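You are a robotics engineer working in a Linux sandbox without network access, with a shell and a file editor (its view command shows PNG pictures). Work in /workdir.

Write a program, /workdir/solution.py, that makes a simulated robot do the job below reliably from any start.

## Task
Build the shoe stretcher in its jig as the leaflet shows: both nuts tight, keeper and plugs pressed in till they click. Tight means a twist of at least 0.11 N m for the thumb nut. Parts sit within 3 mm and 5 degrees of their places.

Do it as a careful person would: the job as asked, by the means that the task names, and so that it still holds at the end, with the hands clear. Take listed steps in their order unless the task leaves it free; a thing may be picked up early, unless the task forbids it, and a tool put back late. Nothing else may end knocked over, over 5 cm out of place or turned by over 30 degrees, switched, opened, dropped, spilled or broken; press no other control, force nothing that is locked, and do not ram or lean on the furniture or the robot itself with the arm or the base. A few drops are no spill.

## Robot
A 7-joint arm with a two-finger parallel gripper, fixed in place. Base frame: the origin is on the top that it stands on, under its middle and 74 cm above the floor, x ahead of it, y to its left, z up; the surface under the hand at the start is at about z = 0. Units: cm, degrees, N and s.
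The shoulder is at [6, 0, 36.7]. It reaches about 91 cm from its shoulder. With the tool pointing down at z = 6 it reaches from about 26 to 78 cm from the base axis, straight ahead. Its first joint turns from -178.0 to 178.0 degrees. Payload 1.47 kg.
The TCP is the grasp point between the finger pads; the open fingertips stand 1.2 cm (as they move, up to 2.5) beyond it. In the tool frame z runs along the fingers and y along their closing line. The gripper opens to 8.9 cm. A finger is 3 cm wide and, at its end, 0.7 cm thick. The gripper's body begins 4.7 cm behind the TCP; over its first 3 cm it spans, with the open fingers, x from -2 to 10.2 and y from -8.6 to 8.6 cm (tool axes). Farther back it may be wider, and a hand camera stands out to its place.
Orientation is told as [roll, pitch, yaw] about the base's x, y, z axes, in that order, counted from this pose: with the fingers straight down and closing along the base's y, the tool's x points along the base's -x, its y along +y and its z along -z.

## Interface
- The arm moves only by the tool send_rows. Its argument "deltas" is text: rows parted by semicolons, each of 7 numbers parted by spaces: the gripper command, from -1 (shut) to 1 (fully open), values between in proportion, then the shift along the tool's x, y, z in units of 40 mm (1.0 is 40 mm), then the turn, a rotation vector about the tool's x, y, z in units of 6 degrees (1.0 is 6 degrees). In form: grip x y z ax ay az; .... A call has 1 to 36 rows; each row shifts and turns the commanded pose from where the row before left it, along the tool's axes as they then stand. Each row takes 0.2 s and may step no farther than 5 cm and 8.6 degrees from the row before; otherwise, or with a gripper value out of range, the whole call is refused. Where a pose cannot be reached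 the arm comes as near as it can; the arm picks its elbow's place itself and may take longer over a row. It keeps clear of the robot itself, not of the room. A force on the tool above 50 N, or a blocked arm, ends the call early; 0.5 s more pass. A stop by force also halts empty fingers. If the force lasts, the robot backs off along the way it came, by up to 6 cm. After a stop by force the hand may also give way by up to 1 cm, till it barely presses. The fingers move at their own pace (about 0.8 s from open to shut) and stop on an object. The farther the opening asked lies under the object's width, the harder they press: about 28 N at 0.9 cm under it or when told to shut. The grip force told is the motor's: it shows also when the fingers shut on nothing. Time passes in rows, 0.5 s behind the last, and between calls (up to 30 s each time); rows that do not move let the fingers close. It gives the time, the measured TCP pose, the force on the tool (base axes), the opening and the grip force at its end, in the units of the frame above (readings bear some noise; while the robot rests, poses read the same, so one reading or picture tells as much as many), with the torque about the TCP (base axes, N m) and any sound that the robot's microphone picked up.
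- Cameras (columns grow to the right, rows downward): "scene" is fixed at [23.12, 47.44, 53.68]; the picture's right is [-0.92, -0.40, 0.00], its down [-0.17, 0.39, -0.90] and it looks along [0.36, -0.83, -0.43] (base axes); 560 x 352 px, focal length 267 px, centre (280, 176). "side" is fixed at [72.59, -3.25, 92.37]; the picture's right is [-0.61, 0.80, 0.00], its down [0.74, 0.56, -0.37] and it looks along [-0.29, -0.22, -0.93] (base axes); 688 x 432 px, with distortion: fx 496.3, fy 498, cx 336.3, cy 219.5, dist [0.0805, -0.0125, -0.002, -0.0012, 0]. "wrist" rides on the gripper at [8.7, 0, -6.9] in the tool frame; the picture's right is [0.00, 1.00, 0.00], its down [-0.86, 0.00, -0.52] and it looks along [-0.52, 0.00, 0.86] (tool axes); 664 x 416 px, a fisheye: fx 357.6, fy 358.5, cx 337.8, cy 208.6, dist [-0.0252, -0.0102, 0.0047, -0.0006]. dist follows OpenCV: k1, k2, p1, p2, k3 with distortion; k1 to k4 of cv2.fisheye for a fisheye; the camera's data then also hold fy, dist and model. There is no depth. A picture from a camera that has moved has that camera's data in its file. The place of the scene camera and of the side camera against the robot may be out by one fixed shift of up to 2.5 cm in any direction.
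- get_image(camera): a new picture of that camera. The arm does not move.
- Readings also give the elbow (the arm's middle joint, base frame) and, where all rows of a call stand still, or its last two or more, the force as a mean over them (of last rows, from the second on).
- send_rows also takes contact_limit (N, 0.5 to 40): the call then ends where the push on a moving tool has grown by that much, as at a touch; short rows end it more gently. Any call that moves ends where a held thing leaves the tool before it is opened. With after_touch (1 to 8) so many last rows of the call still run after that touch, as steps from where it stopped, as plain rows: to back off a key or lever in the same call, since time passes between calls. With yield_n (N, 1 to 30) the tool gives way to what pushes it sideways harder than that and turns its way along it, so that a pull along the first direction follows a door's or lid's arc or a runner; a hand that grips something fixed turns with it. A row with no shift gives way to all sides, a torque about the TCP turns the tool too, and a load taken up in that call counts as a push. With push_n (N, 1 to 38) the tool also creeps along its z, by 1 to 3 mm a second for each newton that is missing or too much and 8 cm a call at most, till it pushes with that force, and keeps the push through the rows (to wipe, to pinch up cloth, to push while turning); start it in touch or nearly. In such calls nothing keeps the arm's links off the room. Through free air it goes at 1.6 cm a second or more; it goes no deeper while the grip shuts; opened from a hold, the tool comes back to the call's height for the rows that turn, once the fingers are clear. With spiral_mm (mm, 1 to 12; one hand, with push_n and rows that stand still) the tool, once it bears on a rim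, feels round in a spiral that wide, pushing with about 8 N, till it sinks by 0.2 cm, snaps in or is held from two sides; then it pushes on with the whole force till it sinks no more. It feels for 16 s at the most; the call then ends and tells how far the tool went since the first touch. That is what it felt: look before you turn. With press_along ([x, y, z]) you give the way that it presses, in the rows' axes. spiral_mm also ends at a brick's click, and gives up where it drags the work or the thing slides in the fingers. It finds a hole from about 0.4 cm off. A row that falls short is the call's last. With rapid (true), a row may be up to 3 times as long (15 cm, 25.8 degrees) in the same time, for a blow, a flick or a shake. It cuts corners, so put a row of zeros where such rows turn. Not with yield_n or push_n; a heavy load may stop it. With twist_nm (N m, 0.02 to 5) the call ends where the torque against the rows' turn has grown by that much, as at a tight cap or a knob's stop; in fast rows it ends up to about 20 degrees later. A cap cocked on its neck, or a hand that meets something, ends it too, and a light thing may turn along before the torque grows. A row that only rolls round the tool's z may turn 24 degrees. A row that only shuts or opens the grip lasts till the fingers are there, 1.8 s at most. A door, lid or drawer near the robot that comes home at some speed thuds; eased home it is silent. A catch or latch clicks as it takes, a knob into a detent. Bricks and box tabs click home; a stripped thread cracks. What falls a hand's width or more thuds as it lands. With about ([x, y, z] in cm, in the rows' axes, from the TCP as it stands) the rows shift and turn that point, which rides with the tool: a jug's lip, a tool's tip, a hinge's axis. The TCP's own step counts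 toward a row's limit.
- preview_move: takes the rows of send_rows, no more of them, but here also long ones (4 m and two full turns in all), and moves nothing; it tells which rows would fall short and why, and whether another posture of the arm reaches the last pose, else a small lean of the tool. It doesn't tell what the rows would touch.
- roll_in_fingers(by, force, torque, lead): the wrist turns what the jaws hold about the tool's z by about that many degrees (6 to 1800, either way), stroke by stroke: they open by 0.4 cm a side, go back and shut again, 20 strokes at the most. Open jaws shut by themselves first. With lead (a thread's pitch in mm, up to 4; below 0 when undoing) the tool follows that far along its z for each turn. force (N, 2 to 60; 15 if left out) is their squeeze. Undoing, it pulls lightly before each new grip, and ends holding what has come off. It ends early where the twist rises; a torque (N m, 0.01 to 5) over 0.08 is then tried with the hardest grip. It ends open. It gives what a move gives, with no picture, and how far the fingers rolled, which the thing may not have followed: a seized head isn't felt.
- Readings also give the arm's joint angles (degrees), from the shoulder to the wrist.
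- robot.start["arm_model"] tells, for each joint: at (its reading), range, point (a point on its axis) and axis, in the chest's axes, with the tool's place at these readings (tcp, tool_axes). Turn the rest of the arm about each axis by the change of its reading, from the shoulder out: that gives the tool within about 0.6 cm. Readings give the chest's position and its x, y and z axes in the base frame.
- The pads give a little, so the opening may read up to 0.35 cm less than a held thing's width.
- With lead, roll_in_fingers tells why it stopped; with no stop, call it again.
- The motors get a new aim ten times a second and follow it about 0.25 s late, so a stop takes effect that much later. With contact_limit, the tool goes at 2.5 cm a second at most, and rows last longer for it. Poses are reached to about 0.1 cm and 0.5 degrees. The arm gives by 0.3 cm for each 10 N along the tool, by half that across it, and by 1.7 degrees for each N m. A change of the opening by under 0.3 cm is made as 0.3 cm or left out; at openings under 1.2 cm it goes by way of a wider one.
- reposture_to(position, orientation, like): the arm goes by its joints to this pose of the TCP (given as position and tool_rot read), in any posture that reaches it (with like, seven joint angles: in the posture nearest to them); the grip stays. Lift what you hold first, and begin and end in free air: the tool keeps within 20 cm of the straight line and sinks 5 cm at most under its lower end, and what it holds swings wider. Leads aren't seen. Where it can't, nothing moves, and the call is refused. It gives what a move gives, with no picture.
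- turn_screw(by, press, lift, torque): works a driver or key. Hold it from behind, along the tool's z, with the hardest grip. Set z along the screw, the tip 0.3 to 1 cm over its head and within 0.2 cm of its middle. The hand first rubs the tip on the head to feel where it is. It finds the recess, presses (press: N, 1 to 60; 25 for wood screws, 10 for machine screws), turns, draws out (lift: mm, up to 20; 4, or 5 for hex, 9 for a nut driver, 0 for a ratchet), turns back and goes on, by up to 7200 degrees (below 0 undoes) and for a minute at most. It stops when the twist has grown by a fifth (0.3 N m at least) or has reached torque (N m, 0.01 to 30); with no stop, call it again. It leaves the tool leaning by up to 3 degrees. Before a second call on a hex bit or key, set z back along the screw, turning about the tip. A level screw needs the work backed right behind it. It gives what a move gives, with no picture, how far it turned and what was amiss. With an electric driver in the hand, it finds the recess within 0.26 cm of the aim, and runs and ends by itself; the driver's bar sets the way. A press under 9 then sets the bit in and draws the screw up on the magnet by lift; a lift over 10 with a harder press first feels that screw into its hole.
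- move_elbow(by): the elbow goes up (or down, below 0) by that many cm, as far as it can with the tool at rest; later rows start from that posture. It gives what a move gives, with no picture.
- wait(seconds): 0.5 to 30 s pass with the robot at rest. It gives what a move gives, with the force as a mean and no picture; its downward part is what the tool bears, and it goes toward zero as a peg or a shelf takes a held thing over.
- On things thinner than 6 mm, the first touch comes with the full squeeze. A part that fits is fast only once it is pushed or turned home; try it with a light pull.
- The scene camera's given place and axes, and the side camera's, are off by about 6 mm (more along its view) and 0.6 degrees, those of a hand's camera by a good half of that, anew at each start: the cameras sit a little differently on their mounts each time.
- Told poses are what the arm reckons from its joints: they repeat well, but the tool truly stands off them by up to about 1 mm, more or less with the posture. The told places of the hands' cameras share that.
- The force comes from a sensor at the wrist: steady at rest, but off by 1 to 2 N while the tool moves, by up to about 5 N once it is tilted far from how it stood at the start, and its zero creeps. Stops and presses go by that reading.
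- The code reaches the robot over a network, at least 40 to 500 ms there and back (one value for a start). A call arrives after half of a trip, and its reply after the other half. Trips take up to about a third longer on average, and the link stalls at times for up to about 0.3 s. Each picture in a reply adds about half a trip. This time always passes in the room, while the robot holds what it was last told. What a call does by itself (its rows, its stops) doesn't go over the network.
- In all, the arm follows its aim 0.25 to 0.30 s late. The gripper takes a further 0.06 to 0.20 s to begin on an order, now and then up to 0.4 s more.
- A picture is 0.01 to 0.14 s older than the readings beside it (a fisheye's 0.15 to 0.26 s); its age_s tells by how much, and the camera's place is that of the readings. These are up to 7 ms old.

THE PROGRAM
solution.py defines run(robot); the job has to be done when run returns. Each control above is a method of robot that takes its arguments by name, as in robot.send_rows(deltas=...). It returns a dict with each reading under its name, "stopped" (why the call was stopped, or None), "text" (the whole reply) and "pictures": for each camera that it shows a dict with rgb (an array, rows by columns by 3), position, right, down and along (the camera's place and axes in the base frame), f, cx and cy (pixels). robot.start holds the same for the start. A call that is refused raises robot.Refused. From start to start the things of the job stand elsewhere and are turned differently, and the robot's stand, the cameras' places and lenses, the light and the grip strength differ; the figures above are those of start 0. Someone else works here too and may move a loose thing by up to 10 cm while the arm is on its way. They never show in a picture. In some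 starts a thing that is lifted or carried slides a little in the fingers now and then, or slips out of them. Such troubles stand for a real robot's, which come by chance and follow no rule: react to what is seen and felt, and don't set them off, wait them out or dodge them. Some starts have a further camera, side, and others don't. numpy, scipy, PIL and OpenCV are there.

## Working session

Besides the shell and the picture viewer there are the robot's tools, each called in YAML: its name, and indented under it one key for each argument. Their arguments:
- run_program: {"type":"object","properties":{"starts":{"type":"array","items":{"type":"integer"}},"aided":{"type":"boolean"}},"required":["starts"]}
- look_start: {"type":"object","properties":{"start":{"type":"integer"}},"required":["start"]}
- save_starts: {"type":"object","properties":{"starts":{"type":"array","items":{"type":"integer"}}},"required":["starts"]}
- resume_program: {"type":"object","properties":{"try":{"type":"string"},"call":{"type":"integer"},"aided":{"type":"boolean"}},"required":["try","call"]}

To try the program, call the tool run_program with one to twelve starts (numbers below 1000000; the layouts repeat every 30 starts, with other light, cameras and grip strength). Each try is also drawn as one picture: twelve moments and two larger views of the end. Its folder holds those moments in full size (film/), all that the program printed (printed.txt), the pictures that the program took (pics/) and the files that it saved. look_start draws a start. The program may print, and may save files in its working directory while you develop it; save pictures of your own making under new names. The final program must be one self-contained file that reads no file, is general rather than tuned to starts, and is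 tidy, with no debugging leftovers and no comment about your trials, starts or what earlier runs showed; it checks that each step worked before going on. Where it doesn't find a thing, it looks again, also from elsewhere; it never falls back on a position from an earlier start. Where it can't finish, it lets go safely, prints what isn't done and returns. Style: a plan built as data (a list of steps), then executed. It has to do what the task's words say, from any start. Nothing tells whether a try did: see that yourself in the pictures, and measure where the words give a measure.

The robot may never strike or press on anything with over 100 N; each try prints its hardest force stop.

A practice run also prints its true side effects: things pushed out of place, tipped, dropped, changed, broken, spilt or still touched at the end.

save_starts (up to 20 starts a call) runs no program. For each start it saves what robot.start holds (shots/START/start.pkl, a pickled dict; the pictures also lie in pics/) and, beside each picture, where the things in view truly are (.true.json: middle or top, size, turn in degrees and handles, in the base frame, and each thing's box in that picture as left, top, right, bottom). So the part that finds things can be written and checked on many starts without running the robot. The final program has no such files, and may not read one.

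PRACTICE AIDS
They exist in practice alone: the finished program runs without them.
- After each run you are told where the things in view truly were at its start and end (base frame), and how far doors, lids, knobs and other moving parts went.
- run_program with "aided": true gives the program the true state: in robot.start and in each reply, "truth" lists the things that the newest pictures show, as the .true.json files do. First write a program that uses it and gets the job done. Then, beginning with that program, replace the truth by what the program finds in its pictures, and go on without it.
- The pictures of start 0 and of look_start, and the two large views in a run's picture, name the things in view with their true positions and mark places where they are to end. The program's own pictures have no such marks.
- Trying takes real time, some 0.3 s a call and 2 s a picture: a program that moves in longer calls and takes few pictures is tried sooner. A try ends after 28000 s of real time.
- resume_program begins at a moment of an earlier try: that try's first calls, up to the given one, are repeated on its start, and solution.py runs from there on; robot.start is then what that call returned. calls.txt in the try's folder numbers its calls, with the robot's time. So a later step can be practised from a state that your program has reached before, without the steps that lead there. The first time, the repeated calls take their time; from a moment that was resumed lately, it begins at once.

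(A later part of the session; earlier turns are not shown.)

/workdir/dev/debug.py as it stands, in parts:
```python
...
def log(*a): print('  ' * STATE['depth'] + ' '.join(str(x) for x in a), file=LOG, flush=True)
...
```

```bash
cd /workdir/dev; cat src/80_build.py debug.py; cat mk lg
```

```text
# ---------------------------------------------------------------- the plan

@dataclass
class Step:
    """One part to fit. `seat` gives its place from the poses of the `carriers`: the jig or earlier steps' parts.

    The part meets its guides `entry` above the seat, and the hand may let go of it `drop` above the seat.
    """
    name: str
    shape: Shape
    carriers: tuple
    seat: callable
    finish: str
    entry: float
    drop: float = 0.0


def at(x, y, z):
    return lambda carrier: flat(*apply(carrier, (x, y, z)), yaw_of(carrier))


def spindle_seat(left, right, heel):
    middle = (apply(left, TOES[1].holes[1]) + apply(right, TOES[-1].holes[1])) / 2
    ahead = middle - heel[:3, 3]
    return flat(*middle[:2], POCKET_FLOOR + 3.38, math.atan2(ahead[1], ahead[0])) @ flat(-9.9, 0)


def link_seat(left, right):
    a, b = apply(left, (5.55, -0.5, 2.78)), apply(right, (5.55, 0.5, 2.78))
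    return flat(*(a + b) / 2, math.atan2(b[0] - a[0], a[1] - b[1]))


LEFT, RIGHT = 'left toe half', 'right toe half'
PLAN = [
    Step(LEFT, TOES[1], ('jig',), at(6.75, 2.7, POCKET_FLOOR), 'lay', 0.4),
    Step(RIGHT, TOES[-1], ('jig',), at(6.75, -2.7, POCKET_FLOOR), 'lay', 0.4),
    Step('heel block', HEEL, ('jig',), at(-12.78, 0, POCKET_FLOOR), 'lay', 0.4),
    Step('spindle', SPINDLE, (LEFT, RIGHT, 'heel block'), spindle_seat, 'lay', 2.7),
    Step('keeper', KEEPER, ('heel block',), at(0.9, 0, 3.72), 'press', 0.9, 0.3),
    Step('toe link', LINK, (LEFT, RIGHT), link_seat, 'lay', 1.55, 0.4),
    Step('left nut', NUT, (LEFT,), at(5.55, -0.5, 3.18), 'screw', 1.15, 0.3),
    Step('right nut', NUT, (RIGHT,), at(5.55, 0.5, 3.18), 'screw', 1.15, 0.3),
    Step('left instep plug', PLUG, (LEFT,), at(-3.03, -0.49, 3.3), 'press', 0.9, 0.0),
    Step('right instep plug', PLUG, (RIGHT,), at(-3.03, 0.49, 3.3), 'press', 0.9, 0.0),
    Step('left front plug', PLUG, (LEFT,), at(2.17, -0.1, 1.9), 'press', 0.9, 0.0),
    Step('right front plug', PLUG, (RIGHT,), at(2.17, 0.1, 1.9), 'press', 0.9, 0.0),
]


# ---------------------------------------------------------------- doing it

class Builder:
    """Carries out the plan's steps."""

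    def __init__(self, robot):
        self.hand = Hand(robot)
        self.scout = Scout(self.hand)
        self.fitted, self.busy = {}, None

    @property
    def bench(self):
        return self.scout.bench

    def seat(self, step):
        return step.seat(*(self.bench.jig if name == 'jig' else self.fitted[name].pose for name in step.carriers))

    def take(self, thing, grasp):
        """Picks a thing up; gives its pose in the tool's frame."""
        hand, shape, self.busy = self.hand, thing.shape, thing
        hand.travel(shifted(grasp.pick, Z * 3.0), grasp.q_pick, self.bench.heights(), grasp.opening)
        seen, agreed = fit(shape, thing.pose, [hand.look()], np.r_[0.06, 0.06, 0.02, 0.002, 0.002, 0.005], (0.3, 0.2, 0.12))
        if agreed < 0.3:
            raise Trouble('the %s is no longer where it was' % shape.name)
        pick, thing.pose = seen @ inv(thing.pose) @ grasp.pick, seen
        hand.follow([shifted(pick, Z * 1.5)], 1.0)
        if not hand.follow([pick], 0.5, contact_limit=6):
            hand.rise(3)
            raise Trouble('the fingers do not come down round the %s' % shape.name)
        hand.set_opening(0)
        if not -0.55 < hand.opening - grasp.grip.width < 0.25:
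            hand.set_opening(grasp.opening)
            hand.rise(3)
            raise Trouble('the fingers missed the %s' % shape.name)
        held = inv(hand.pose) @ thing.pose
        held = squared(held, grasp.grip)
        hand.load, hand.gripped = apply(held, shape.points), hand.opening
        hand.rise(2.0, 1.0)
        return held

    def in_hand(self, thing, held, view):
        """The pose in the tool's frame of a thing that may have slid in the fingers."""
        T, agreed = fit(thing.shape, view.hand @ held, [view], np.r_[0.05, 0.02, 0.05, 0.003, 0.005 if thing.shape.size > 3.5 else 0.03, 0.003],
                        (0.5, 0.3, 0.2, 0.12), view.hand[:3, :3])
        return inv(view.hand) @ T, agreed

    def remeasure(self, names, views, spread):
        for name in names:
            if name == 'jig':
                self.bench.jig = fit_jig(views, self.bench.jig, (0.2, 0.12))
            else:
                carrier = self.fitted[name]
                carrier.pose = fit(carrier.shape, carrier.pose, views, spread, (0.3, 0.2, 0.12))[0]

    def bring(self, step, thing, grasp, held):
        """Holds a part just over its guides; gives the tool's pose for the part in its seat."""
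        hand = self.hand
        hand.travel(shifted(grasp.put, Z * (step.entry + 1.6)), grasp.q_put, self.bench.heights(thing))
        view = hand.look()
        held, agreed = self.in_hand(thing, held, view)
        self.remeasure(step.carriers, [view], np.r_[0.08, 0.08, 0.01, 0.001, 0.001, 0.004])
        now, seat = hand.pose @ held, self.seat(step)
        if step.shape.round:
            seat = flat(*seat[:3, 3], yaw_of(now))
        seat = min(equivalents(step.shape, seat), key=lambda T: gap(T, now)[1])
        put = seat @ inv(held)
        hand.follow([shifted(put, Z * (step.entry + 0.9))], 1.0)
        hand.follow([shifted(put, Z * (step.entry + 0.4))], 1.0)
        return put, held

    def grasp_for(self, step, thing, *ignored):
        return choose_grasp(self.hand.chain, self.bench.heights(thing, *ignored), thing, equivalents(step.shape, self.seat(step)),
                            drop=step.drop, lean=rad(3 if step.finish == 'screw' else 50))

    def put_aside(self, thing, step=None):
        """Lays a freshly measured thing on the free table, more upright if it can, and so that `step` can take it there."""
        hand, heights, tilt = self.hand, self.bench.heights(thing), np.degrees(tilt_of(thing.pose))
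        rests = sorted(thing.shape.rests, key=lambda rest: (rest > tilt + 20, rest))
        choices = []
        for rest in rests:
            goals = lay_bys(self.bench, thing, rest, hand.chain.shoulder)
            for _ in range(6):
                grasp = choose_grasp(hand.chain, heights, thing, goals, rough=True, lean=rad(72)) if len(goals) else None
                if grasp is None:
                    break
                goal = grasp.put @ inv(grasp.pick) @ thing.pose
                choices.append(grasp)
                if step is None or self.grasp_for(step, Thing(thing.shape, goal), thing):
                    choices = [grasp]
                    break
                goals = goals[abs(goals[:, :3, :3] - goal[:3, :3]).max((1, 2)) > 0.1]
            if choices and choices[0] is grasp:
                break
        if not choices:
            raise Trouble('no way to take the %s' % thing.shape.name)
        grasp = choices[0]
        held = self.take(thing, grasp)
        hand.travel(shifted(grasp.put, Z * 1.5), grasp.q_put, heights)
        hand.follow([shifted(grasp.put, -Z * 0.1)], 0.25, contact_limit=4)
        thing.pose = hand.pose @ held
        hand.set_opening(grasp.release)
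        hand.rise(3.0)

    def prepare(self, step):
        """Clears what is in the way and brings the step's part where it can be taken; gives the part and the grasp."""
        bench = self.bench
        for _ in range(12):
            litter = [thing for thing in bench.on_jig() if thing.shape is not step.shape]
            if litter:
                if self.scout.inspect(litter[0]) and litter[0] in bench.on_jig():
                    self.put_aside(litter[0])
                continue
            thing, views = self.scout.find(step.shape)
            grasp = self.grasp_for(step, thing)
            if grasp:
                return thing, grasp
            others = [t for t in bench.things if t.shape.grips and not t.fitted and t is not thing]
            grasp = self.grasp_for(step, thing, *others)
            if grasp:
                fingers = apply(np.array([grasp.pick, grasp.put]), finger_points(grasp.opening)).reshape(-1, 3)
                thing = min(others, key=lambda t: t.distance(fingers).min())
                if self.scout.inspect(thing):
                    self.put_aside(thing)
            else:
                self.put_aside(thing, step)
        raise Trouble('the %s cannot be got at' % step.name)

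    def do(self, step):
        hand = self.hand
        thing, grasp = self.prepare(step)
        held = self.take(thing, grasp)
        put, held = self.bring(step, thing, grasp, held)
        thing.pose = put @ held
        getattr(self, step.finish)(step, thing, put, grasp)
        thing.fitted = True
        self.fitted[step.name] = thing
        hand.rise(3.0)
        self.check(step)

    def recover(self):
        """After a trouble: frees the hand, forgets where the part in work was, and looks round the spot."""
        hand, bench = self.hand, self.bench
        spot = hand.pose[:3, 3] * (1, 1, 0)
        if hand.gripped:
            hand.follow([shifted(hand.aim, -Z * hand.aim[2, 3])], 0.5, contact_limit=4)
            hand.set_opening(hand.opening + 0.8)
        hand.rise(4.0)
        if self.busy in bench.things and not self.busy.fitted:
            bench.things.remove(self.busy)
        self.busy = None
        views = self.scout.pictures(spot, 2, (30, 36, 43), (10, 20, 30, 40, 50))
        bench.notice_big(views)
        bench.notice_small(views, spot, 12)

    def lay(self, step, thing, put, grasp):
        hand = self.hand
        hand.follow([shifted(put, -Z * 0.25)], 0.25, contact_limit=4)
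        hand.set_opening(grasp.release)

    def press(self, step, thing, put, grasp):
        hand, down = self.hand, [float(v) for v in -self.hand.pose[2, :3]]
        hand.follow([shifted(put, -Z * 0.1)], 0.25, contact_limit=3)
        log('touch', hand.pose[:3, 3] - put[:3, 3])
        if hand.pose[2, 3] - put[2, 3] > step.entry - 0.22:
            hand.send([[-1, 0, 0, 0, 0, 0, 0]] * 15, push_n=8, spiral_mm=3, press_along=down)
            hand.aim = hand.pose
            log('spiral', hand.pose[:3, 3] - put[:3, 3])
        clicked = hand.bear_down(42, put[2, 3] - 0.4)
        log('held push', hand.pose[:3, 3] - put[:3, 3])
        hand.set_opening(grasp.release)
        if clicked:
            return
        hand.rise(3.0)
        top = apply(thing.pose, Z * thing.shape.points[:, 2].max())
        tool, q = choose_push(hand.chain, self.bench.heights(thing), top, thing.pose[:3, 1])
        hand.travel(shifted(tool, Z * 2.2), q, self.bench.heights())
        hand.set_opening(0)
        hand.follow([shifted(tool, -Z * 0.3)], 0.25, contact_limit=3)
        log('touch', hand.pose[:3, 3] - tool[:3, 3])
        hand.bear_down(44, tool[2, 3] - 0.4)
        log('pressed', hand.pose[:3, 3] - tool[:3, 3])

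    def screw(self, step, thing, put, grasp):
        hand = self.hand
        hand.follow([shifted(put, -Z * 0.1)], 0.25, contact_limit=3)
        log('nut over seat', hand.pose[:3, 3] - put[:3, 3])
        hand.gripped, height = 0.0, hand.pose[2, 3] - put[2, 3]
        for _ in range(6):
            reply = hand.note(hand.robot.roll_in_fingers(by=720, torque=0.16, lead=0.75))
            hand.aim, height = hand.pose, max(height - 0.075 * reply['fingers rolled'] / 360, 0)
            log(hand.pose[:3, 3] - put[:3, 3], np.degrees(tilt_of(hand.pose)))
            hand.asked = hand.opening
            hand.command = 2 * hand.asked / FULL_OPENING - 1
            hand.follow([shifted(put, Z * height)], swing=rad(8))
            if reply['stopped']:
                break
        for torque in (0.16, 0.22, 0.3, 0.45) if 'right' in step.name else ():
            hand.note(hand.robot.roll_in_fingers(by=180, torque=torque, lead=0.75))
            hand.aim = hand.pose
        hand.set_opening(grasp.release)

    def check(self, step):
        thing = self.fitted[step.name]
        views = self.scout.pictures(thing.middle, 2, (18, 22, 27), (35, 25, 45))
        self.remeasure([name for name in self.fitted if self.fitted[name].shape in LEAST_SCORE], views, np.r_[0.3, 0.3, 0.1, 0.02, 0.02, 0.05])
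        thing.pose, agreed = fit(thing.shape, thing.pose, views, np.r_[0.5, 0.5, 0.5, 0.1, 0.1, 0.1])
        return agreed


def squared(held, grip):
    """A thing's pose in the tool's frame once the jaws have centred it and turned it square to them."""
    if grip.around is None:
        across = held[:3, :3] @ grip.across
        swing = np.cross(across, Y * np.sign(across[1]))
    else:
        around = held[:3, :3] @ grip.around
        swing = np.cross(around, unit(around * (1, 0, 1)))
    centre = apply(held, grip.centre)
    return pose(centre * (1, 0, 1), turn(swing)) @ shifted(held, -centre)


def run(robot):
    builder = Builder(robot)
    builder.scout.survey()
    for step in PLAN:
        for _ in range(4):
            try:
                builder.do(step)
                break
            except Trouble:
                builder.recover()
        else:
            return


# ================================================================ DEV ONLY
import pickle, time, traceback, functools, os
np.set_printoptions(precision=2, suppress=True, linewidth=200)
LOG = open('log.txt', 'w'); DATA = dict(views=[], events=[]); STATE = dict(b=None, calls=0, depth=0, t0=time.process_time())
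def log(*a): print('  ' * STATE['depth'] + ' '.join(str(x) for x in a), file=LOG, flush=True)
def show_pose(T):
    b = STATE['b'].scout.bench
    P = T if b is None else inv(b.jig) @ T
    return '%s y%.1f t%.1f' % (P[:3, 3], np.degrees(yaw_of(P)), np.degrees(tilt_of(P)))
def brief(x):
    if isinstance(x, np.ndarray): return show_pose(x) if x.shape == (4, 4) else str(x) if x.size < 8 else 'arr%s' % (x.shape,)
    if isinstance(x, Thing): return '<%s %s s%.2f>' % (x.shape.name, show_pose(x.pose), x.score)
    if isinstance(x, (Shape, Step)): return x.name
    if isinstance(x, View): return 'v%d' % x.index
    if isinstance(x, Grasp): return '<grasp c%.2f w%.1f open %.1f/%.1f lean %.0f/%.0f q%s>' % (x.cost, x.grip.width, x.opening, x.release, 180 - np.degrees(tilt_of(x.pick)), 180 - np.degrees(tilt_of(x.put)), np.degrees(x.q_pick).round())
    if isinstance(x, (list, tuple)): return '(' + ', '.join(brief(v) for v in x) + ')'
    if isinstance(x, (float, np.floating)): return '%.2f' % x
    if isinstance(x, (str, int, bool, type(None), np.bool_)): return str(x)
    return ''
def traced(owner, name, dump=False):
    f = owner[name] if isinstance(owner, dict) else getattr(owner, name)
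    @functools.wraps(f)
    def g(*a, **k):
        name == 'choose_grasp' or log('>', name, *[brief(x) if not isinstance(x, (Grasp, np.ndarray)) else '' for x in a], '[call %d, t %.0f]' % (STATE['calls'], STATE['b'].hand.reply['clock']))
        if dump:
            b = STATE['b'].bench
            DATA['events'].append(dict(name=name, view=len(DATA['views']), things=[(t.shape.name, t.shape is TOES[-1], t.pose.copy(), t.fitted, t in a) for t in b.things], jig=b.jig, board=b.board, leaflet=b.leaflet))
        STATE['depth'] += 1
        try: r = f(*a, **k)
        except Trouble as e: log('TROUBLE', e); raise
        finally: STATE['depth'] -= 1
        if name in ('inspect', 'choose_grasp', 'check'): log('<', name, brief(r), *[brief(x) + truth_of(x) for x in a if isinstance(x, Thing) and name == 'inspect'])
        return r
    owner.__setitem__(name, g) if isinstance(owner, dict) else setattr(owner, name, g)
def truth_of(t):
    if not STATE.get('truth'): return ''
    c = apply(t.pose, (t.shape.points.min(0) + t.shape.points.max(0)) / 2)
    u = min(STATE['truth'], key=lambda u: np.linalg.norm(c - u['centre']))
    return ' TRUE %s d%s dyaw %.1f tilt %s' % (u['name'], c - u['centre'], np.degrees(wrap(yaw_of(t.pose) - rad(u['yaw']))), u['tilt'])
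_look = Hand.look
def look(self):
    v = _look(self); v.index = len(DATA['views']); d = STATE['last']; STATE['truth'] = d.get('truth')
    p = dict(d['pictures']['wrist']); p['rgb'] = cv2.imencode('.png', np.uint8(p['rgb']))[1]
    DATA['views'].append(dict(tag='', pic=p, hand=v.hand, opening=v.opening, truth=d.get('truth'), joints=self.joints))
    log('view', v.index, 'q', np.degrees(self.joints).round())
    return v
Hand.look = look
_fit = fit
def fit(shape, T, views, *a, **k):
    r = _fit(shape, T, views, *a, **k)
    import sys
    if sys._getframe(1).f_code.co_name not in ('find_small', 'find_by_holes', 'find_spindle', 'fit_spindle', 'levelled', '<listcomp>'):
        log('fit', shape.name, brief(views), 'moved', apply(r[0], shape.centre) - apply(T, shape.centre), np.degrees(turn_of(r[0][:3, :3] @ T[:3, :3].T)), 'agreed %.2f' % r[1], '->', show_pose(r[0]))
        DATA['events'].append(dict(name='fit', shape=shape.name, right=shape is TOES[-1], views=[v.index for v in views], before=T, after=r[0], by=sys._getframe(1).f_code.co_name))
    return r
class Spy:
    def __init__(self, robot): self.r = robot; self.start = robot.start; self.Refused = robot.Refused
    def __getattr__(self, name):
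        def call(**k):
            STATE['calls'] += 1; d = STATE['last'] = getattr(self.r, name)(**k)
            opts = {a: b for a, b in k.items() if a not in ('deltas', 'press_along')}
            extra = [key for key in d if key not in ('position', 'tool_rot', 'ft_force', 'wrist_torque', 'width', 'finger_force', 'joint angles', 'elbow', 'clock', 'stopped', 'text', 'pictures', 'truth', 'chest position', 'chest axes', 'mean force') and 'joints allow' not in key and 'stopped in' not in key]
            if name != 'get_image' and (opts or d.get('stopped') or extra):
                log('#%d' % STATE['calls'], name, opts if name != 'reposture_to' else '', 'z %.2f F%s M%s w%.2f' % (d['position'][2], d['ft_force'], d['wrist_torque'], d['width']), (d['stopped'] or '').replace("the force on the tool changed by as much as was asked; the commanded pose now lies on the row's line, as far along as the tool got", 'TOUCH').replace('; the commanded pose is now the measured one', ''), {x: d[x] for x in extra} or '',
                    *[l for l in d['text'].splitlines() if l.split(':')[0] not in d and l.strip() and l != d['stopped'] and 'joints allow' not in l])
            return d
        return call
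for n in TRACE_BUILDER if 'TRACE_BUILDER' in globals() else [n for n in vars(Builder) if callable(vars(Builder)[n]) and n not in ('__init__', 'seat', 'let_go', 'remeasure', 'in_hand', 'grasp_for', 'prepare')]: traced(Builder, n)
traced(Scout, 'inspect', True); traced(Scout, 'survey'); traced(globals(), 'choose_grasp')
_fit_jig = fit_jig
def fit_jig(views, jig, *a):
    r = _fit_jig(views, jig, *a); log('jig moved', r[:2, 3] - jig[:2, 3], np.degrees(wrap(yaw_of(r) - yaw_of(jig))).round(2)); return r
_init = Builder.__init__
def init(self, robot): _init(self, robot); STATE['b'] = self
Builder.__init__ = init
for n in ('notice_big', 'notice_small'):
    def wrapn(f, n=n):
        def g(self, *a, **k):
            before = list(self.things); f(self, *a, **k)
            for t in before:
                if t not in self.things: log(n, '-', brief(t))
            for t in self.things:
                if t not in before: log(n, '+', brief(t), truth_of(t) if len(a[0]) < 3 else '')
        return g
    setattr(Bench, n, wrapn(getattr(Bench, n)))
_run = globals().get('main', run)
def run(robot):
    try: _run(Spy(robot))
    except Exception: traceback.print_exc(file=LOG); print('CRASH', traceback.format_exc().splitlines()[-1])
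    b = STATE['b']; DATA.update(mount=b.hand.lens.mount, gains=b.hand.lens.gains, arm={k: robot.start[k] for k in ('arm_model', 'chest position')})
    if b.bench: DATA.update(jig=b.bench.jig, board=b.bench.board, leaflet=b.bench.leaflet)
    pickle.dump(DATA, open('data.pkl', 'wb')); log('end calls %d views %d clock %.0f cpu %.0f' % (STATE['calls'], len(DATA['views']), b.hand.reply['clock'], time.process_time() - STATE['t0']))
#!/bin/bash
cd /workdir/dev; cat src/*.py $1 debug.py > ../solution.py; python -m py_compile ../solution.py && python -m pyflakes ../solution.py 2>/dev/null | grep -v 'imported but\|redefinition' | head
#!/bin/bash
# lg RUN [from-pattern] [lines]
f=$(ls -d /workdir/runs/*$1 | tail -1)/log.txt
sed -n "/${2:-> do}/,\$p" $f | grep -v '^ *view\|w8.8' | cut -c1-${4:-230} | head -${3:-80}
```

```bash
cd /workdir; ls runs | tail -8; sed -i "s/'mean force')/'mean force', 'stops so far')/" dev/debug.py; cat runs/016_start4/log.txt | sed "s/'stops so far': '[^']*',\? \?//; s/'stops so far': \[[^]]*\],\? \?//" | grep -v '^ *view' | sed -n '/> do  left nut/,$p' | cut -c1-260 | head -70
```

```text
013_start6
013_start8
014_start4
014_start5
015_start4
015_start5
016_start4
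016_start5
> do  left nut [call 210, t 411]
  > inspect  <thumb nut [13.73 14.99  1.47] y35.2 t90.1 s0.72> [call 210, t 411]
    #211 send_rows {} z 7.84 F[0.5, -0.3, -0.9] M[0.12, 0.1, 0.01] w8.89  {}
    #213 send_rows {} z 7.84 F[0.2, -0.3, 0.4] M[0.05, 0.05, 0.04] w8.89  {}
    notice_small - <plug [12.16 18.51  0.83] y-5.0 t0.2 s0.90>
    notice_small + <plug [12.1  18.49  0.77] y2.0 t0.1 s0.90>  TRUE bunion plug d[-0.05 -0.09 -0.03] dyaw -149.9 tilt 0
  < inspect (v55, v56) <thumb nut [13.19 14.55  0.78] y-2.8 t0.1 s0.98> TRUE thumb nut d[-0.06 -0.03 -0.02] dyaw -150.6 tilt 0
  < choose_grasp <grasp c0.05 w1.7 open 3.1/3.1 lean 0/0 q[ 47.  41.  -0. 112.  -0.  26.  35.]>
  > take  <thumb nut [13.19 14.55  0.78] y-2.8 t0.1 s0.98>  [call 214, t 420]
    #215 send_rows {} z 7.79 F[0.1, -0.8, 0.4] M[0.11, 0.04, 0.06] w3.17  {}
    #216 send_rows {} z 6.51 F[0.6, -0.5, 0.1] M[0.09, 0.1, -0.01] w3.17  {}
    fit thumb nut (v57) moved [-0.02  0.06 -0.01] [-0.  0.  0.] agreed 0.95 -> [13.17 14.61  0.77] y-2.7 t0.1
    #218 send_rows {} z 4.93 F[0.2, -0.7, 0.2] M[0.12, 0.04, 0.01] w3.17  {}
    #219 send_rows {'contact_limit': 6} z 3.45 F[0.4, -0.2, -0.3] M[0.04, 0.07, 0.01] w3.17  {}
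    #220 send_rows {} z 3.49 F[0.5, -0.3, 0.1] M[0.1, 0.07, 0.0] w1.69  {}
    #221 send_rows {} z 5.48 F[0.2, -0.3, -0.4] M[0.06, 0.04, 0.0] w1.69  {}
  > bring  left nut <thumb nut [13.17 14.61  0.77] y-2.7 t0.1 s0.98>   [call 221, t 436]
    #222 send_rows {} z 9.81 F[0.2, -0.4, -0.4] M[0.08, 0.06, 0.01] w1.69  {}
    fit thumb nut (v58) moved [-0.03  0.01 -0.02] [-0.01 -1.   -0.  ] agreed 0.99 -> [12.39  2.16  7.07] y-15.5 t0.8
    fit toe half (v58) moved [0.01 0.03 0.  ] [-0.    0.    0.03] agreed 0.30 -> [6.89 2.77 1.25] y-0.5 t0.2
    #224 send_rows {} z 9.22 F[-0.1, 0.2, -0.1] M[-0.01, 0.0, 0.0] w1.69  {}
    #225 send_rows {} z 8.72 F[0.3, -0.1, -0.3] M[0.03, 0.06, 0.0] w1.69  {}
  > screw  left nut <thumb nut [12.44  2.22  4.41] y-15.5 t0.0 s0.98>   [call 225, t 442]
    #226 send_rows {'contact_limit': 3} z 7.55 F[0.0, -0.6, 0.1] M[0.07, 0.03, 0.02] w1.69 stopped in row 7: TOUCH {}
    nut over seat [0.04 0.03 0.4 ]
    #227 roll_in_fingers {'by': 720, 'torque': 0.16, 'lead': 0.75} z 7.45 F[0.3, -0.1, -0.1] M[0.03, 0.06, 0.01] w2.59  {'fingers rolled': 720.0, 'strokes': 5}
    [-0.06  0.14  0.3 ] 178.970446971798
    #228 send_rows {} z 7.42 F[0.3, -0.2, 0.2] M[0.04, 0.05, 0.01] w2.59  {'out of reach, approached as far as the arm can': 'row 18 (row 18: joint 5, 7 at its end (1 is at the shoulder); short by 0.1 cm and 6.0 degrees)', }
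    #229 roll_in_fingers {'by': 720, 'torque': 0.16, 'lead': 0.75} z 7.36 F[0.3, -0.3, -0.1] M[0.07, 0.05, 0.01] w2.59  {'fingers rolled': 720.0, 'strokes': 6}
    [-0.12  0.16  0.21] 178.06872094604392
    #230 send_rows {} z 7.17 F[-0.4, -0.2, -0.4] M[0.04, -0.04, 0.01] w2.59  {}
    #231 roll_in_fingers {'by': 720, 'torque': 0.16, 'lead': 0.75} z 7.16 F[0.5, 0.0, 0.1] M[0.01, 0.08, 0.01] w2.56  {'fingers rolled': 720.0, 'strokes': 5}
    [-0.23  0.14  0.01] 179.00000000000045
    #232 send_rows {} z 7.12 F[0.1, -0.8, -0.1] M[0.12, 0.02, 0.01] w2.56  {'out of reach, approached as far as the arm can': 'row 18 (row 18: joint 5, 7 at its end (1 is at the shoulder); short by 0.1 cm and 7.0 degrees)', }
    #233 roll_in_fingers {'by': 720, 'torque': 0.16, 'lead': 0.75} z 7.08 F[0.2, -0.4, 0.0] M[0.07, 0.05, 0.0] w2.59 the twist at the wrist rose to the torque asked for {'fingers rolled': 17.0, 'strokes': 2}
    [-0.03  0.05 -0.07] 179.3291820588992
    #234 send_rows {} z 7.06 F[-0.1, -0.3, 0.1] M[0.06, -0.01, 0.01] w2.59  {}
    #235 send_rows {} z 7.08 F[0.3, -0.8, 0.4] M[0.15, 0.05, 0.01] w3.13  {}
  #236 send_rows {} z 10.13 F[0.3, -0.4, 0.0] M[0.07, 0.05, -0.01] w3.13  {}
  > check  left nut [call 236, t 623]
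    #237 send_rows {} z 10.10 F[0.2, -0.4, -0.1] M[0.08, 0.03, -0.01] w8.86  {}
    #238 send_rows {} z 12.37 F[0.5, -0.5, 0.2] M[0.09, 0.08, 0.0] w8.86  {'out of reach, approached as far as the arm can': 'row 13 (row 13: joint 6, 7 at its end (1 is at the shoulder); short by 0.2 cm and 4.0 degrees)', }
    #239 send_rows {} z 12.39 F[0.5, -0.7, 0.5] M[0.12, 0.08, 0.01] w8.86  {'out of reach, approached as far as the arm can': 'row 1 (row 1: joint 7 at its end (1 is at the shoulder); short by 0.2 cm and 7.0 degrees)', }
    #240 send_rows {} z 12.39 F[0.3, -0.6, 0.4] M[0.11, 0.04, 0.0] w8.86  {'out of reach, approached as far as the arm can': 'row 1 (row 1: joint 7 at its end (1 is at the shoulder); short by 0.2 cm and 7.0 degrees)', }
    TROUBLE the hand does not come to its place
  TROUBLE the hand does not come to its place
> recover  [call 240, t 631]
  #241 send_rows {} z 16.39 F[0.4, -0.7, 0.3] M[0.12, 0.07, 0.0] w8.86  {}
  #242 send_rows {} z 16.39 F[0.2, -0.8, -0.2] M[0.13, 0.03, 0.0] w8.86  {'out of reach, approached as far as the arm can': 'row 1 (row 1: joint 6, 7 at its end (1 is at the shoulder); short by 0.4 cm and 6.0 degrees)', }
  #243 reposture_to  z 16.42 F[0.9, 0.0, 0.1] M[0.01, 0.14, -0.01] w8.86  {}
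  #244 send_rows {} z 20.04 F[0.0, -0.5, -0.3] M[0.09, 0.02, -0.02] w8.86  {}
  #246 send_rows {} z 20.04 F[0.0, -0.4, 0.0] M[0.06, 0.01, -0.02] w8.86  {}
  notice_small - <plug [20.44  2.04  0.44] y167.6 t51.0 s0.85>
  notice_small - <plug [6.39 9.24 0.77] y-3.7 t0.1 s0.87>
  notice_small + <plug [6.41 8.96 3.63] y-83.3 t171.1 s0.99>  TRUE bunion plug d[-0.04 -0.18  0.84] dyaw -69.2 tilt 0
  notice_small + <plug [10.81 -1.13 -0.65] y90.0 t51.1 s0.48>  TRUE toe link d[-1.71 -0.33 -4.22] dyaw 89.1 tilt 0
  notice_small + <plug [18.53  2.25  2.8 ] y-179.5 t143.0 s0.97>  TRUE bunion plug d[-0.49 -0.01  1.  ] dyaw 50.6 tilt 0
> do  left nut [call 247, t 644]
  > inspect  <plug [10.81 -1.13 -0.65] y90.0 t51.1 s0.48> [call 247, t 644]
    #248 send_rows {} z 7.04 F[0.4, -0.6, -0.1] M[0.11, 0.07, 0.0] w8.86  {}
    #250 send_rows {} z 8.11 F[0.3, -0.8, -0.3] M[0.1, 0.06, -0.04] w8.86  {}
  < inspect None <plug [10.81 -1.13 -0.65] y90.0 t51.1 s0.48> TRUE toe link d[-1.71 -0.33 -4.22] dyaw 89.1 tilt 0
  > inspect  <thumb nut [28.78  2.43  0.47] y-17.1 t90.3 s0.65> [call 251, t 653]
    #252 send_rows {} z 6.70 F[-0.3, -0.8, 0.3] M[0.12, -0.04, 0.04] w8.86  {}
    #254 send_rows {} z 6.77 F[-0.1, -0.1, -0.6] M[0.05, 0.02, 0.0] w8.86  {}
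  < inspect (v63, v64) <thumb nut [28.29  2.61  0.  ] y-4.2 t0.1 s0.95> TRUE thumb nut d[-0.03  0.06  0.  ] dyaw -177.0 tilt 0
  < choose_grasp <grasp c0.07 w1.7 open 3.1/3.1 lean 0/0 q[ 28.  48.   0.  99.   0.  32. -28.]>
  > take  <thumb nut [28.29  2.61  0.  ] y-4.2 t0.1 s0.95>  [call 255, t 663]
    #256 send_rows {} z 6.72 F[0.2, 0.0, -0.6] M[0.05, 0.06, 0.02] w3.10  {}
    #257 send_rows {} z 5.68 F[0.3, -1.0, 0.0] M[0.17, 0.06, 0.01] w3.10  {}
```

View /workdir/start0/pics/000_wrist.png

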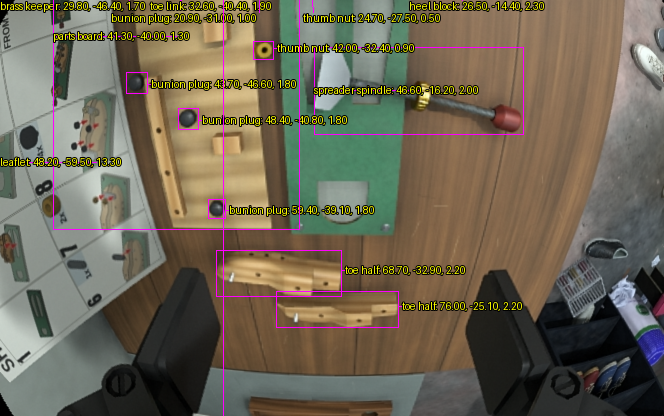

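```bash
cd /workdir; cat > dev/lg <<'EOF'
#!/bin/bash
# lg RUN [from-pattern] [lines] [width]
f=$(ls -d /workdir/runs/*$1 | tail -1)/log.txt
sed "s/'stops so far': '[^']*',\? \?//; s/'stops so far': \[[^]]*\],\? \?//; s/'stops so far': [0-9]*,\? \?//; s/ {}$//; s/out of reach, approached as far as the arm can/SHORT/" $f | grep -v '^ *view\|send_rows {} z [-0-9.]* F[^]]*] M[^]]*] w[0-9.]* *$' | sed -n "/${2:-> do}/,\$p" | cut -c1-${4:-230} | head -${3:-80}
EOF
dev/lg 016_start4 'call 255, t 663' 30; echo; dev/lg 016_start5 '> do  keeper' 2000 150 | grep '> do\|TROUBLE\|heard\|roll_in\|touch\|spiral\|pressed\|held push\|nut over' | head -120
```

```text
  > take  <thumb nut [28.29  2.61  0.  ] y-4.2 t0.1 s0.95>  [call 255, t 663]
    fit thumb nut (v65) moved [ 0.06  0.02 -0.01] [-0.  0.  0.] agreed 0.90 -> [28.35  2.63 -0.01] y-4.2 t0.1
    #260 send_rows {'contact_limit': 6} z 2.70 F[0.7, -0.6, 0.0] M[0.11, 0.11, 0.02] w3.10 
  > bring  left nut <thumb nut [28.35  2.63 -0.01] y-4.2 t0.1 s0.95>   [call 262, t 678]
    fit thumb nut (v66) moved [-0.02  0.   -0.01] [-0.23  0.14  0.  ] agreed 0.80 -> [12.47  2.21  7.23] y-0.7 t0.6
    fit toe half (v66) moved [-0.05 -0.1   0.  ] [0.   0.01 0.22] agreed 0.46 -> [6.83 2.68 1.25] y-0.3 t0.2
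  > screw  left nut <thumb nut [12.39  2.14  4.41] y-0.7 t0.0 s0.95>   [call 266, t 684]
    #267 send_rows {'contact_limit': 3} z 8.19 F[-0.1, -0.8, -0.1] M[0.13, 0.0, 0.02] w1.55 stopped in row 4: TOUCH
    nut over seat [-0.06 -0.04  1.04]
    #268 roll_in_fingers {'by': 720, 'torque': 0.16, 'lead': 0.75} z 8.11 F[0.1, -0.8, 0.1] M[0.13, 0.01, 0.01] w2.52  {'fingers rolled': 720.0, 'strokes': 5}
    [ 0.   -0.15  0.96] 179.55278713105778
    #269 send_rows {} z 8.29 F[0.3, -0.9, -0.1] M[0.15, 0.04, 0.01] w2.52  {'SHORT': 'row 10 (row 10: joint 7 at its end (1 is at the shoulder); short by 0.2 cm and 9.0 degrees)', }
    #270 roll_in_fingers {'by': 720, 'torque': 0.16, 'lead': 0.75} z 8.33 F[0.1, -0.6, 0.2] M[0.11, 0.02, 0.01] w2.56  {'fingers rolled': 720.0, 'strokes': 6}
    [0.01 0.   1.18] 178.59999999999997
    #272 roll_in_fingers {'by': 720, 'torque': 0.16, 'lead': 0.75} z 7.86 F[0.5, -0.3, 0.2] M[0.05, 0.08, 0.02] w2.48  {'fingers rolled': 720.0, 'strokes': 5}
    [ 0.05 -0.06  0.71] 178.89999999999958
    #273 send_rows {} z 7.88 F[0.3, -0.4, 0.1] M[0.07, 0.04, 0.0] w2.48  {'SHORT': 'row 10 (row 10: joint 7 at its end (1 is at the shoulder); short by 0.0 cm and 7.0 degrees)', }
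    #274 roll_in_fingers {'by': 720, 'torque': 0.16, 'lead': 0.75} z 7.99 F[0.4, -0.5, 0.1] M[0.09, 0.06, 0.0] w2.59  {'fingers rolled': 720.0, 'strokes': 6}
    [0.   0.   0.84] 178.85984224861159
    #276 roll_in_fingers {'by': 720, 'torque': 0.16, 'lead': 0.75} z 7.58 F[0.3, -0.2, 0.3] M[0.05, 0.03, 0.01] w2.52 the twist at the wrist rose to the torque asked for {'fingers rolled': 1.0, 'strokes': 2}
    [0.03 0.03 0.43] 179.43431687263893
  > check  left nut [call 279, t 907]
    fit toe half (v67, v68) moved [0.05 0.04 0.04] [-0.01 -0.25  0.29] agreed 0.29 -> [6.89 2.72 1.29] y0.0 t0.1
    fit toe half (v67, v68) moved [0.01 0.01 0.02] [-0.58  0.11  0.22] agreed 0.54 -> [ 6.77 -2.72  1.23] y-0.0 t1.3
    fit heel block (v67, v68) moved [ 0. -0. -0.] [0. 0. 0.] agreed 0.00 -> [-12.78   0.11   1.16] y-0.2 t0.2
    fit thumb nut (v67, v68) moved [0.04 0.1  0.87] [0.66 1.51 0.36] agreed 0.80 -> [12.42  2.25  5.29] y-0.3 t1.6
  < check 0.80
> do  right nut [call 284, t 915]
  #287 send_rows {} z 31.89 F[0.2, -0.2, -0.1] M[0.04, 0.01, -0.01] w8.89  {'SHORT': "row 34 (row 34: the arm would meet the robot's body; short by 0.4 cm and 2.0 degrees)", }
  #288 send_rows {} z 31.89 F[-0.1, -0.2, -0.2] M[0.03, -0.02, 0.0] w8.89  {'SHORT': "row 1 (row 1: the arm would meet the robot's body; short by 0.8 cm and 4.0 degrees)", }

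> do  keeper [call 153, t 337]
    touch [ 0.03 -0.04  0.11]
    #175 send_rows {} z 8.49 F[-1.1, 0.5, 21.5] M[0.06, 0.15, -0.02] w4.60  {'heard': 'snap'}
    held push [ 0.02 -0.08 -0.07]
> do  toe link [call 183, t 413]
> do  left nut [call 206, t 462]
    nut over seat [ 0.04 -0.02  1.  ]
    #223 roll_in_fingers {'by': 720, 'torque': 0.16, 'lead': 0.75} z 7.92 F[0.0, 0.0, -0.3] M[0.0, -0.01, 0.0] w2.48  {'fingers rolled': 720.0, 'strok
    #225 roll_in_fingers {'by': 720, 'torque': 0.16, 'lead': 0.75} z 8.18 F[0.0, -0.1, 0.0] M[0.0, -0.01, 0.0] w0.00 the jaws are shut, and hold nothi
> do  right nut [call 233, t 560]
    nut over seat [ 0.01 -0.03  0.62]
    #251 roll_in_fingers {'by': 720, 'torque': 0.16, 'lead': 0.75} z 7.41 F[0.0, -0.1, -0.3] M[0.02, -0.01, 0.01] w2.48  {'fingers rolled': 720.0, 'st
    #253 roll_in_fingers {'by': 720, 'torque': 0.16, 'lead': 0.75} z 7.22 F[-0.2, 0.0, -0.2] M[-0.01, -0.04, 0.0] w2.48  {'fingers rolled': 720.0, 'st
    #255 roll_in_fingers {'by': 720, 'torque': 0.16, 'lead': 0.75} z 7.29 F[0.2, -0.1, -0.5] M[0.01, 0.02, 0.0] w2.52 the twist at the wrist rose to t
    #257 roll_in_fingers {'by': 180, 'torque': 0.16, 'lead': 0.75} z 7.11 F[0.1, -0.1, -0.4] M[0.01, 0.01, -0.01] w2.52 the twist at the wrist rose to
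    #258 roll_in_fingers {'by': 180, 'torque': 0.22, 'lead': 0.75} z 7.09 F[0.2, 0.0, -0.6] M[-0.02, 0.02, 0.0] w2.52 the twist at the wrist rose to t
    #259 roll_in_fingers {'by': 180, 'torque': 0.3, 'lead': 0.75} z 7.13 F[0.2, -0.1, -0.4] M[0.01, 0.02, 0.0] w2.52 the twist at the wrist rose to th
    #260 roll_in_fingers {'by': 180, 'torque': 0.45, 'lead': 0.75} z 7.11 F[0.4, -0.1, -0.4] M[0.0, 0.06, 0.0] w2.52  {'fingers rolled': 180.0, 'strok
> do  left instep plug [call 267, t 834]
    touch [ 0.02 -0.01  0.62]
    #290 send_rows {} z 8.24 F[0.9, 1.6, 7.5] M[0.08, 0.01, 0.01] w1.85  {'heard': 'snap'}
    held push [-0.05 -0.01 -0.01]
> do  right instep plug [call 298, t 904]
    touch [ 0.03 -0.01  0.66]
    #319 send_rows {} z 8.11 F[-4.8, 1.1, 14.4] M[-0.04, 0.13, 0.03] w1.85  {'heard': 'snap'}
    held push [ 0.02  0.03 -0.1 ]
> do  left front plug [call 327, t 962]
    touch [ 0.05 -0.01  0.65]
    #349 send_rows {} z 6.95 F[2.7, -0.6, 10.9] M[0.02, -0.07, -0.02] w1.85  {'heard': 'snap'}
    held push [ 0.01  0.01 -0.13]
> do  right front plug [call 357, t 1024]
  TROUBLE the right front plug cannot be got at
> do  right front plug [call 563, t 1634]
  TROUBLE the right front plug cannot be got at
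> do  right front plug [call 762, t 2218]
  TROUBLE the right front plug cannot be got at
> do  right front plug [call 963, t 2819]
  TROUBLE the right front plug cannot be got at
```

```bash
cd /workdir; dev/lg 016_start5 '> do  left nut' 75 260; echo ......; dev/lg 016_start5 '> do  right front plug' 36 200
```

```text
> do  left nut [call 206, t 462]
  > inspect  <thumb nut [21.57 -5.62  0.46] y61.9 t90.2 s0.87> [call 206, t 462]
  < inspect (v53, v54) <thumb nut [21.24 -6.11  0.  ] y91.0 t0.2 s0.96> TRUE thumb nut d[-0.05  0.05  0.  ] dyaw -15.2 tilt 0
  < choose_grasp <grasp c0.04 w1.7 open 3.1/3.1 lean 0/0 q[-73.  31.   0. 137.   1.  12. 120.]>
  > take  <thumb nut [21.24 -6.11  0.  ] y91.0 t0.2 s0.96>  [call 210, t 471]
    fit thumb nut (v55) moved [-0.    0.01 -0.01] [-0. -0.  0.] agreed 0.94 -> [21.24 -6.11 -0.  ] y91.0 t0.2
    #215 send_rows {'contact_limit': 6} z 2.70 F[0.3, 0.0, -0.6] M[0.0, 0.02, 0.01] w3.13  
  > bring  left nut <thumb nut [21.24 -6.11 -0.  ] y91.0 t0.2 s0.96>   [call 217, t 485]
    fit thumb nut (v56) moved [0.06 0.02 0.01] [-0.01  0.88 -0.  ] agreed 0.98 -> [12.37  2.49  7.24] y104.6 t0.9
    fit toe half (v56) moved [0.13 0.09 0.  ] [-0.  0. -0.] agreed 0.53 -> [6.7  3.07 1.3 ] y-0.2 t0.3
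  > screw  left nut <thumb nut [12.26  2.54  4.46] y104.6 t0.0 s0.96>   [call 221, t 490]
    #222 send_rows {'contact_limit': 3} z 8.17 F[-0.1, 0.2, -0.5] M[-0.03, -0.02, 0.0] w1.60 stopped in row 4: TOUCH 
    nut over seat [ 0.04 -0.02  1.  ]
    #223 roll_in_fingers {'by': 720, 'torque': 0.16, 'lead': 0.75} z 7.92 F[0.0, 0.0, -0.3] M[0.0, -0.01, 0.0] w2.48  {'fingers rolled': 720.0, 'strokes': 5}
    [-0.08  0.1   0.75] 178.10266461686697
    #225 roll_in_fingers {'by': 720, 'torque': 0.16, 'lead': 0.75} z 8.18 F[0.0, -0.1, 0.0] M[0.0, -0.01, 0.0] w0.00 the jaws are shut, and hold nothing {'fingers rolled': 0.0, 'strokes': 0}
    [-0.01  0.02  1.01] 179.00000000000045
  > check  left nut [call 228, t 553]
    fit toe half (v57, v58) moved [-0.11  0.23  0.  ] [1.19 0.59 0.79] agreed 0.33 -> [6.44 2.96 1.29] y0.5 t1.4
    fit toe half (v57, v58) moved [ 0.02  0.2  -0.01] [ 1.48 -0.02 -0.48] agreed 0.43 -> [ 6.53 -2.53  1.25] y-0.3 t2.4
    fit heel block (v57, v58) moved [-0. -0. -0.] [ 0.  0. -0.] agreed 0.00 -> [-12.89   0.14   1.18] y0.2 t0.2
    fit thumb nut (v57, v58) moved [-0.02  0.18  0.2 ] [-1.35 -5.89  3.84] agreed 0.95 -> [12.1   2.56  4.65] y108.5 t6.0
  < check 0.95
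> do  right nut [call 233, t 560]
  > inspect  <thumb nut [  3.64 -10.1    0.28] y60.7 t89.8 s0.63> [call 233, t 560]
  < inspect (v59, v60) <thumb nut [ 3.98 -9.61  0.  ] y88.7 t0.2 s0.92> TRUE thumb nut d[-0.01  0.02  0.  ] dyaw -61.4 tilt 0
  < choose_grasp <grasp c2.07 w1.7 open 3.1/3.1 lean 0/0 q[-70.  20.   0. 169.  -1.  -9. 128.]>
  > take  <thumb nut [ 3.98 -9.61  0.  ] y88.7 t0.2 s0.92>  [call 237, t 569]
    fit thumb nut (v61) moved [ 0.03  0.08 -0.01] [-0. -0.  0.] agreed 0.95 -> [ 3.9  -9.58 -0.  ] y88.7 t0.2
    #243 send_rows {'contact_limit': 6} z 2.68 F[0.1, 0.1, 0.0] M[-0.01, 0.01, 0.0] w3.09  
  > bring  right nut <thumb nut [ 3.9  -9.58 -0.  ] y88.7 t0.2 s0.92>   [call 245, t 590]
    fit thumb nut (v62) moved [ 0.03  0.02 -0.04] [0.3  1.08 0.  ] agreed 0.90 -> [12.18 -1.87  6.94] y89.4 t1.0
    fit toe half (v62) moved [-0.   -0.05 -0.  ] [ 0. -0.  0.] agreed 0.35 -> [ 6.58 -2.53  1.24] y-0.3 t2.4
  > screw  right nut <thumb nut [12.25 -1.99  4.21] y89.4 t0.0 s0.92>   [call 249, t 596]
    #250 send_rows {'contact_limit': 3} z 7.56 F[0.4, 0.5, 0.3] M[-0.05, 0.01, 0.02] w1.64 stopped in row 6: TOUCH 
    nut over seat [ 0.01 -0.03  0.62]
    #251 roll_in_fingers {'by': 720, 'torque': 0.16, 'lead': 0.75} z 7.41 F[0.0, -0.1, -0.3] M[0.02, -0.01, 0.01] w2.48  {'fingers rolled': 720.0, 'strokes': 5}
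    [0.03 0.03 0.47] 178.44759430427433
    #253 roll_in_fingers {'by': 720, 'torque': 0.16, 'lead': 0.75} z 7.22 F[-0.2, 0.0, -0.2] M[-0.01, -0.04, 0.0] w2.48  {'fingers rolled': 720.0, 'strokes': 5}
    [0.02 0.08 0.28] 178.78344989779777
    #255 roll_in_fingers {'by': 720, 'torque': 0.16, 'lead': 0.75} z 7.29 F[0.2, -0.1, -0.5] M[0.01, 0.02, 0.0] w2.52 the twist at the wrist rose to the torque asked for {'fingers rolled': 688.0, 'strokes': 6}
    [0.09 0.05 0.35] 178.5134344507805
    #257 roll_in_fingers {'by': 180, 'torque': 0.16, 'lead': 0.75} z 7.11 F[0.1, -0.1, -0.4] M[0.01, 0.01, -0.01] w2.52 the twist at the wrist rose to the torque asked for {'fingers rolled': 1.0, 'strokes': 2}
    #258 roll_in_fingers {'by': 180, 'torque': 0.22, 'lead': 0.75} z 7.09 F[0.2, 0.0, -0.6] M[-0.02, 0.02, 0.0] w2.52 the twist at the wrist rose to the torque asked for {'fingers rolled': 1.0, 'strokes': 2}
    #259 roll_in_fingers {'by': 180, 'torque': 0.3, 'lead': 0.75} z 7.13 F[0.2, -0.1, -0.4] M[0.01, 0.02, 0.0] w2.52 the twist at the wrist rose to the torque asked for {'fingers rolled': 90.0, 'strokes': 3}
    #260 roll_in_fingers {'by': 180, 'torque': 0.45, 'lead': 0.75} z 7.11 F[0.4, -0.1, -0.4] M[0.0, 0.06, 0.0] w2.52  {'fingers rolled': 180.0, 'strokes': 3}
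  > check  right nut [call 262, t 824]
    fit toe half (v63, v64) moved [-0.14 -0.14 -0.04] [-0.68  0.25 -0.08] agreed 0.38 -> [6.6  2.81 1.25] y0.5 t0.9
    fit toe half (v63, v64) moved [-0.09  0.02 -0.01] [-0.97  0.12 -0.1 ] agreed 0.41 -> [ 6.59 -2.62  1.25] y-0.4 t1.7
    fit heel block (v63, v64) moved [-0. -0. -0.] [ 0. -0.  0.] agreed 0.00 -> [-12.89   0.14   1.18] y0.2 t0.2
    fit thumb nut (v63, v64) moved [-0.12  0.07  0.15] [-3.32  0.31  0.74] agreed 0.77 -> [12.2  -2.11  4.36] y90.2 t3.3
  < check 0.77
> do  left instep plug [call 267, t 834]
  > inspect  <plug [22.69 17.47  1.19] y-35.0 t50.9 s0.93> [call 267, t 834]
  < inspect (v65, v66) <plug [23.55 16.94  0.79] y92.6 t0.1 s0.82> TRUE bunion plug d[-0.01 -0.01 -0.01] dyaw 43.4 tilt 0
  < choose_grasp <grasp c1.47 w1.9 open 3.3/3.3 lean 10/10 q[-49.  42.  -0. 110. -21.  26. -92.]>
  > take  <plug [23.55 16.94  0.79] y92.6 t0.1 s0.82>  [call 272, t 849]
    fit plug (v67) moved [ 0.04 -0.01 -0.  ] [ 0. -0.  0.] agreed 0.87 -> [23.56 16.98  0.78] y92.6 t0.1
    #278 send_rows {'contact_limit': 6} z 4.43 F[0.2, -0.1, -0.3] M[-0.01, 0.02, 0.01] w3.28  
  > bring  left instep plug <plug [23.56 16.98  0.78] y92.6 t0.1 s0.82>   [call 280, t 871]
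    fit plug (v68) moved [ 0.   -0.02 -0.02] [0.06 0.22 0.  ] agreed 0.90 -> [3.57 2.22 7.04] y15.8 t0.2
    fit toe half (v68) moved [ 0.01  0.02 -0.  ] [-0.    0.   -0.05] agreed 0.38 -> [6.58 2.82 1.25] y0.4 t0.9
  > press  left instep plug <plug [3.6  2.34 4.59] y15.8 t0.0 s0.82>   [call 284, t 878]
    #285 send_rows {'contact_limit': 3} z 8.89 F[0.0, 0.2, 0.5] M[0.03, 0.04, 0.01] w1.85 stopped in row 5: TOUCH 
    touch [ 0.02 -0.01  0.62]
      stage [ 0.01  0.   -0.01] [-0.6  0.2  2.2] [0. 0.] None [ 0.1  -0.03 -0.02]
      stage [ 0.    0.01 -0.1 ] [-0.1 -0.2  4.2] [-0.03  0.  ] None [-0.03 -0.1  -0.  ]
      stage [ 0.01 -0.01 -0.23] [-0.8  0.5  6.9] [-0.06 -0.01] None [-0.03 -0.1  -0.1 ]
      stage [-0.02 -0.01 -0.32] [-0.5  0.7 10.3] [-0.15  0.01] None [-0.08 -0.29 -0.1 ]
    #290 send_rows {} z 8.24 F[0.9, 1.6, 7.5] M[0.08, 0.01, 0.01] w1.85  {'heard': 'snap'}
      stage [-0.03 -0.03 -0.65] [0.9 1.4 7. ] [-0.26  0.04] snap [ 0.02 -0.32  0.08]
    held push [-0.05 -0.01 -0.01]
  > check  left instep plug [call 293, t 893]
    fit toe half (v69, v70) moved [-0.02  0.02  0.07] [ 0.28 -0.18 -0.67] agreed 0.26 -> [6.56 2.8  1.32] y-0.3 t1.1
    fit toe half (v69, v70) moved [ 0.02  0.09 -0.02] [ 0.12 -0.21 -0.08] agreed 0.53 -> [ 6.5  -2.6   1.23] y-0.5 t1.7
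......
> do  right front plug [call 357, t 1024]
  > inspect  <plug [31.08 -6.22  0.01] y60.1 t0.3 s0.74> [call 357, t 1024]
  < inspect (v83, v84) <plug [31.11 -6.29  0.  ] y87.0 t0.0 s0.91> TRUE bunion plug d[ 0.04 -0.02  0.  ] dyaw 28.9 tilt 0
  < choose_grasp None
  < choose_grasp None
  > put_aside  <plug [31.11 -6.29  0.  ] y87.0 t0.0 s0.91> right front plug [call 361, t 1038]
    < choose_grasp <grasp c0.00 w1.9 open 3.3/3.3 lean 0/0 q[ -77.   40.   -0.  116.   -0.   24. -118.]>
    < choose_grasp None
    < choose_grasp <grasp c0.02 w1.9 open 3.3/3.3 lean 0/0 q[-77.  40.  -0. 116.  -0.  24.  62.]>
    < choose_grasp None
    < choose_grasp <grasp c0.03 w1.9 open 3.3/3.3 lean 0/0 q[ -77.   40.   -0.  116.   -0.   24. -103.]>
    < choose_grasp None
    < choose_grasp <grasp c0.05 w1.9 open 3.3/3.3 lean 0/0 q[-77.  40.  -0. 116.  -0.  24.  47.]>
    < choose_grasp None
    < choose_grasp <grasp c0.06 w1.9 open 3.3/3.3 lean 0/0 q[-77.  40.  -0. 116.  -0.  24. -73.]>
    < choose_grasp None
    < choose_grasp <grasp c0.08 w1.9 open 3.3/3.3 lean 0/0 q[-77.  40.  -0. 116.  -0.  24.  32.]>
    < choose_grasp None
    < choose_grasp <grasp c2.44 w1.9 open 3.3/3.3 lean 10/41 q[-79.  39.   0. 118.  26.  23.  80.]>
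    < choose_grasp None
    < choose_grasp <grasp c2.48 w1.9 open 3.3/3.3 lean 10/41 q[-79.  39.   0. 118.  26.  23.  80.]>
    < choose_grasp None
    < choose_grasp <grasp c2.61 w1.9 open 3.3/3.3 lean 10/41 q[-79.  39.   0. 118.  26.  23.  80.]>
    < choose_grasp None
    < choose_grasp <grasp c2.62 w1.9 open 3.3/3.3 lean 10/41 q[-79.  39.   0. 118.  26.  23.  80.]>
    < choose_grasp None
    < choose_grasp <grasp c2.68 w1.9 open 3.3/3.3 lean 10/41 q[-79.  39.   0. 118.  26.  23.  80.]>
    < choose_grasp None
    < choose_grasp <grasp c2.81 w1.9 open 3.3/3.3 lean 10/41 q[-79.  39.   0. 118.  26.  23.  80.]>
    < choose_grasp None
    < choose_grasp None
    < choose_grasp None
    < choose_grasp None
    < choose_grasp None
    > take  <plug [31.11 -6.29  0.  ] y87.0 t0.0 s0.91>  [call 361, t 1038]
      fit plug (v85) moved [ 0.1  -0.05 -0.  ] [-0. -0.  0.] agreed 0.95 -> [31.16 -6.19 -0.  ] y87.0 t0.0
```

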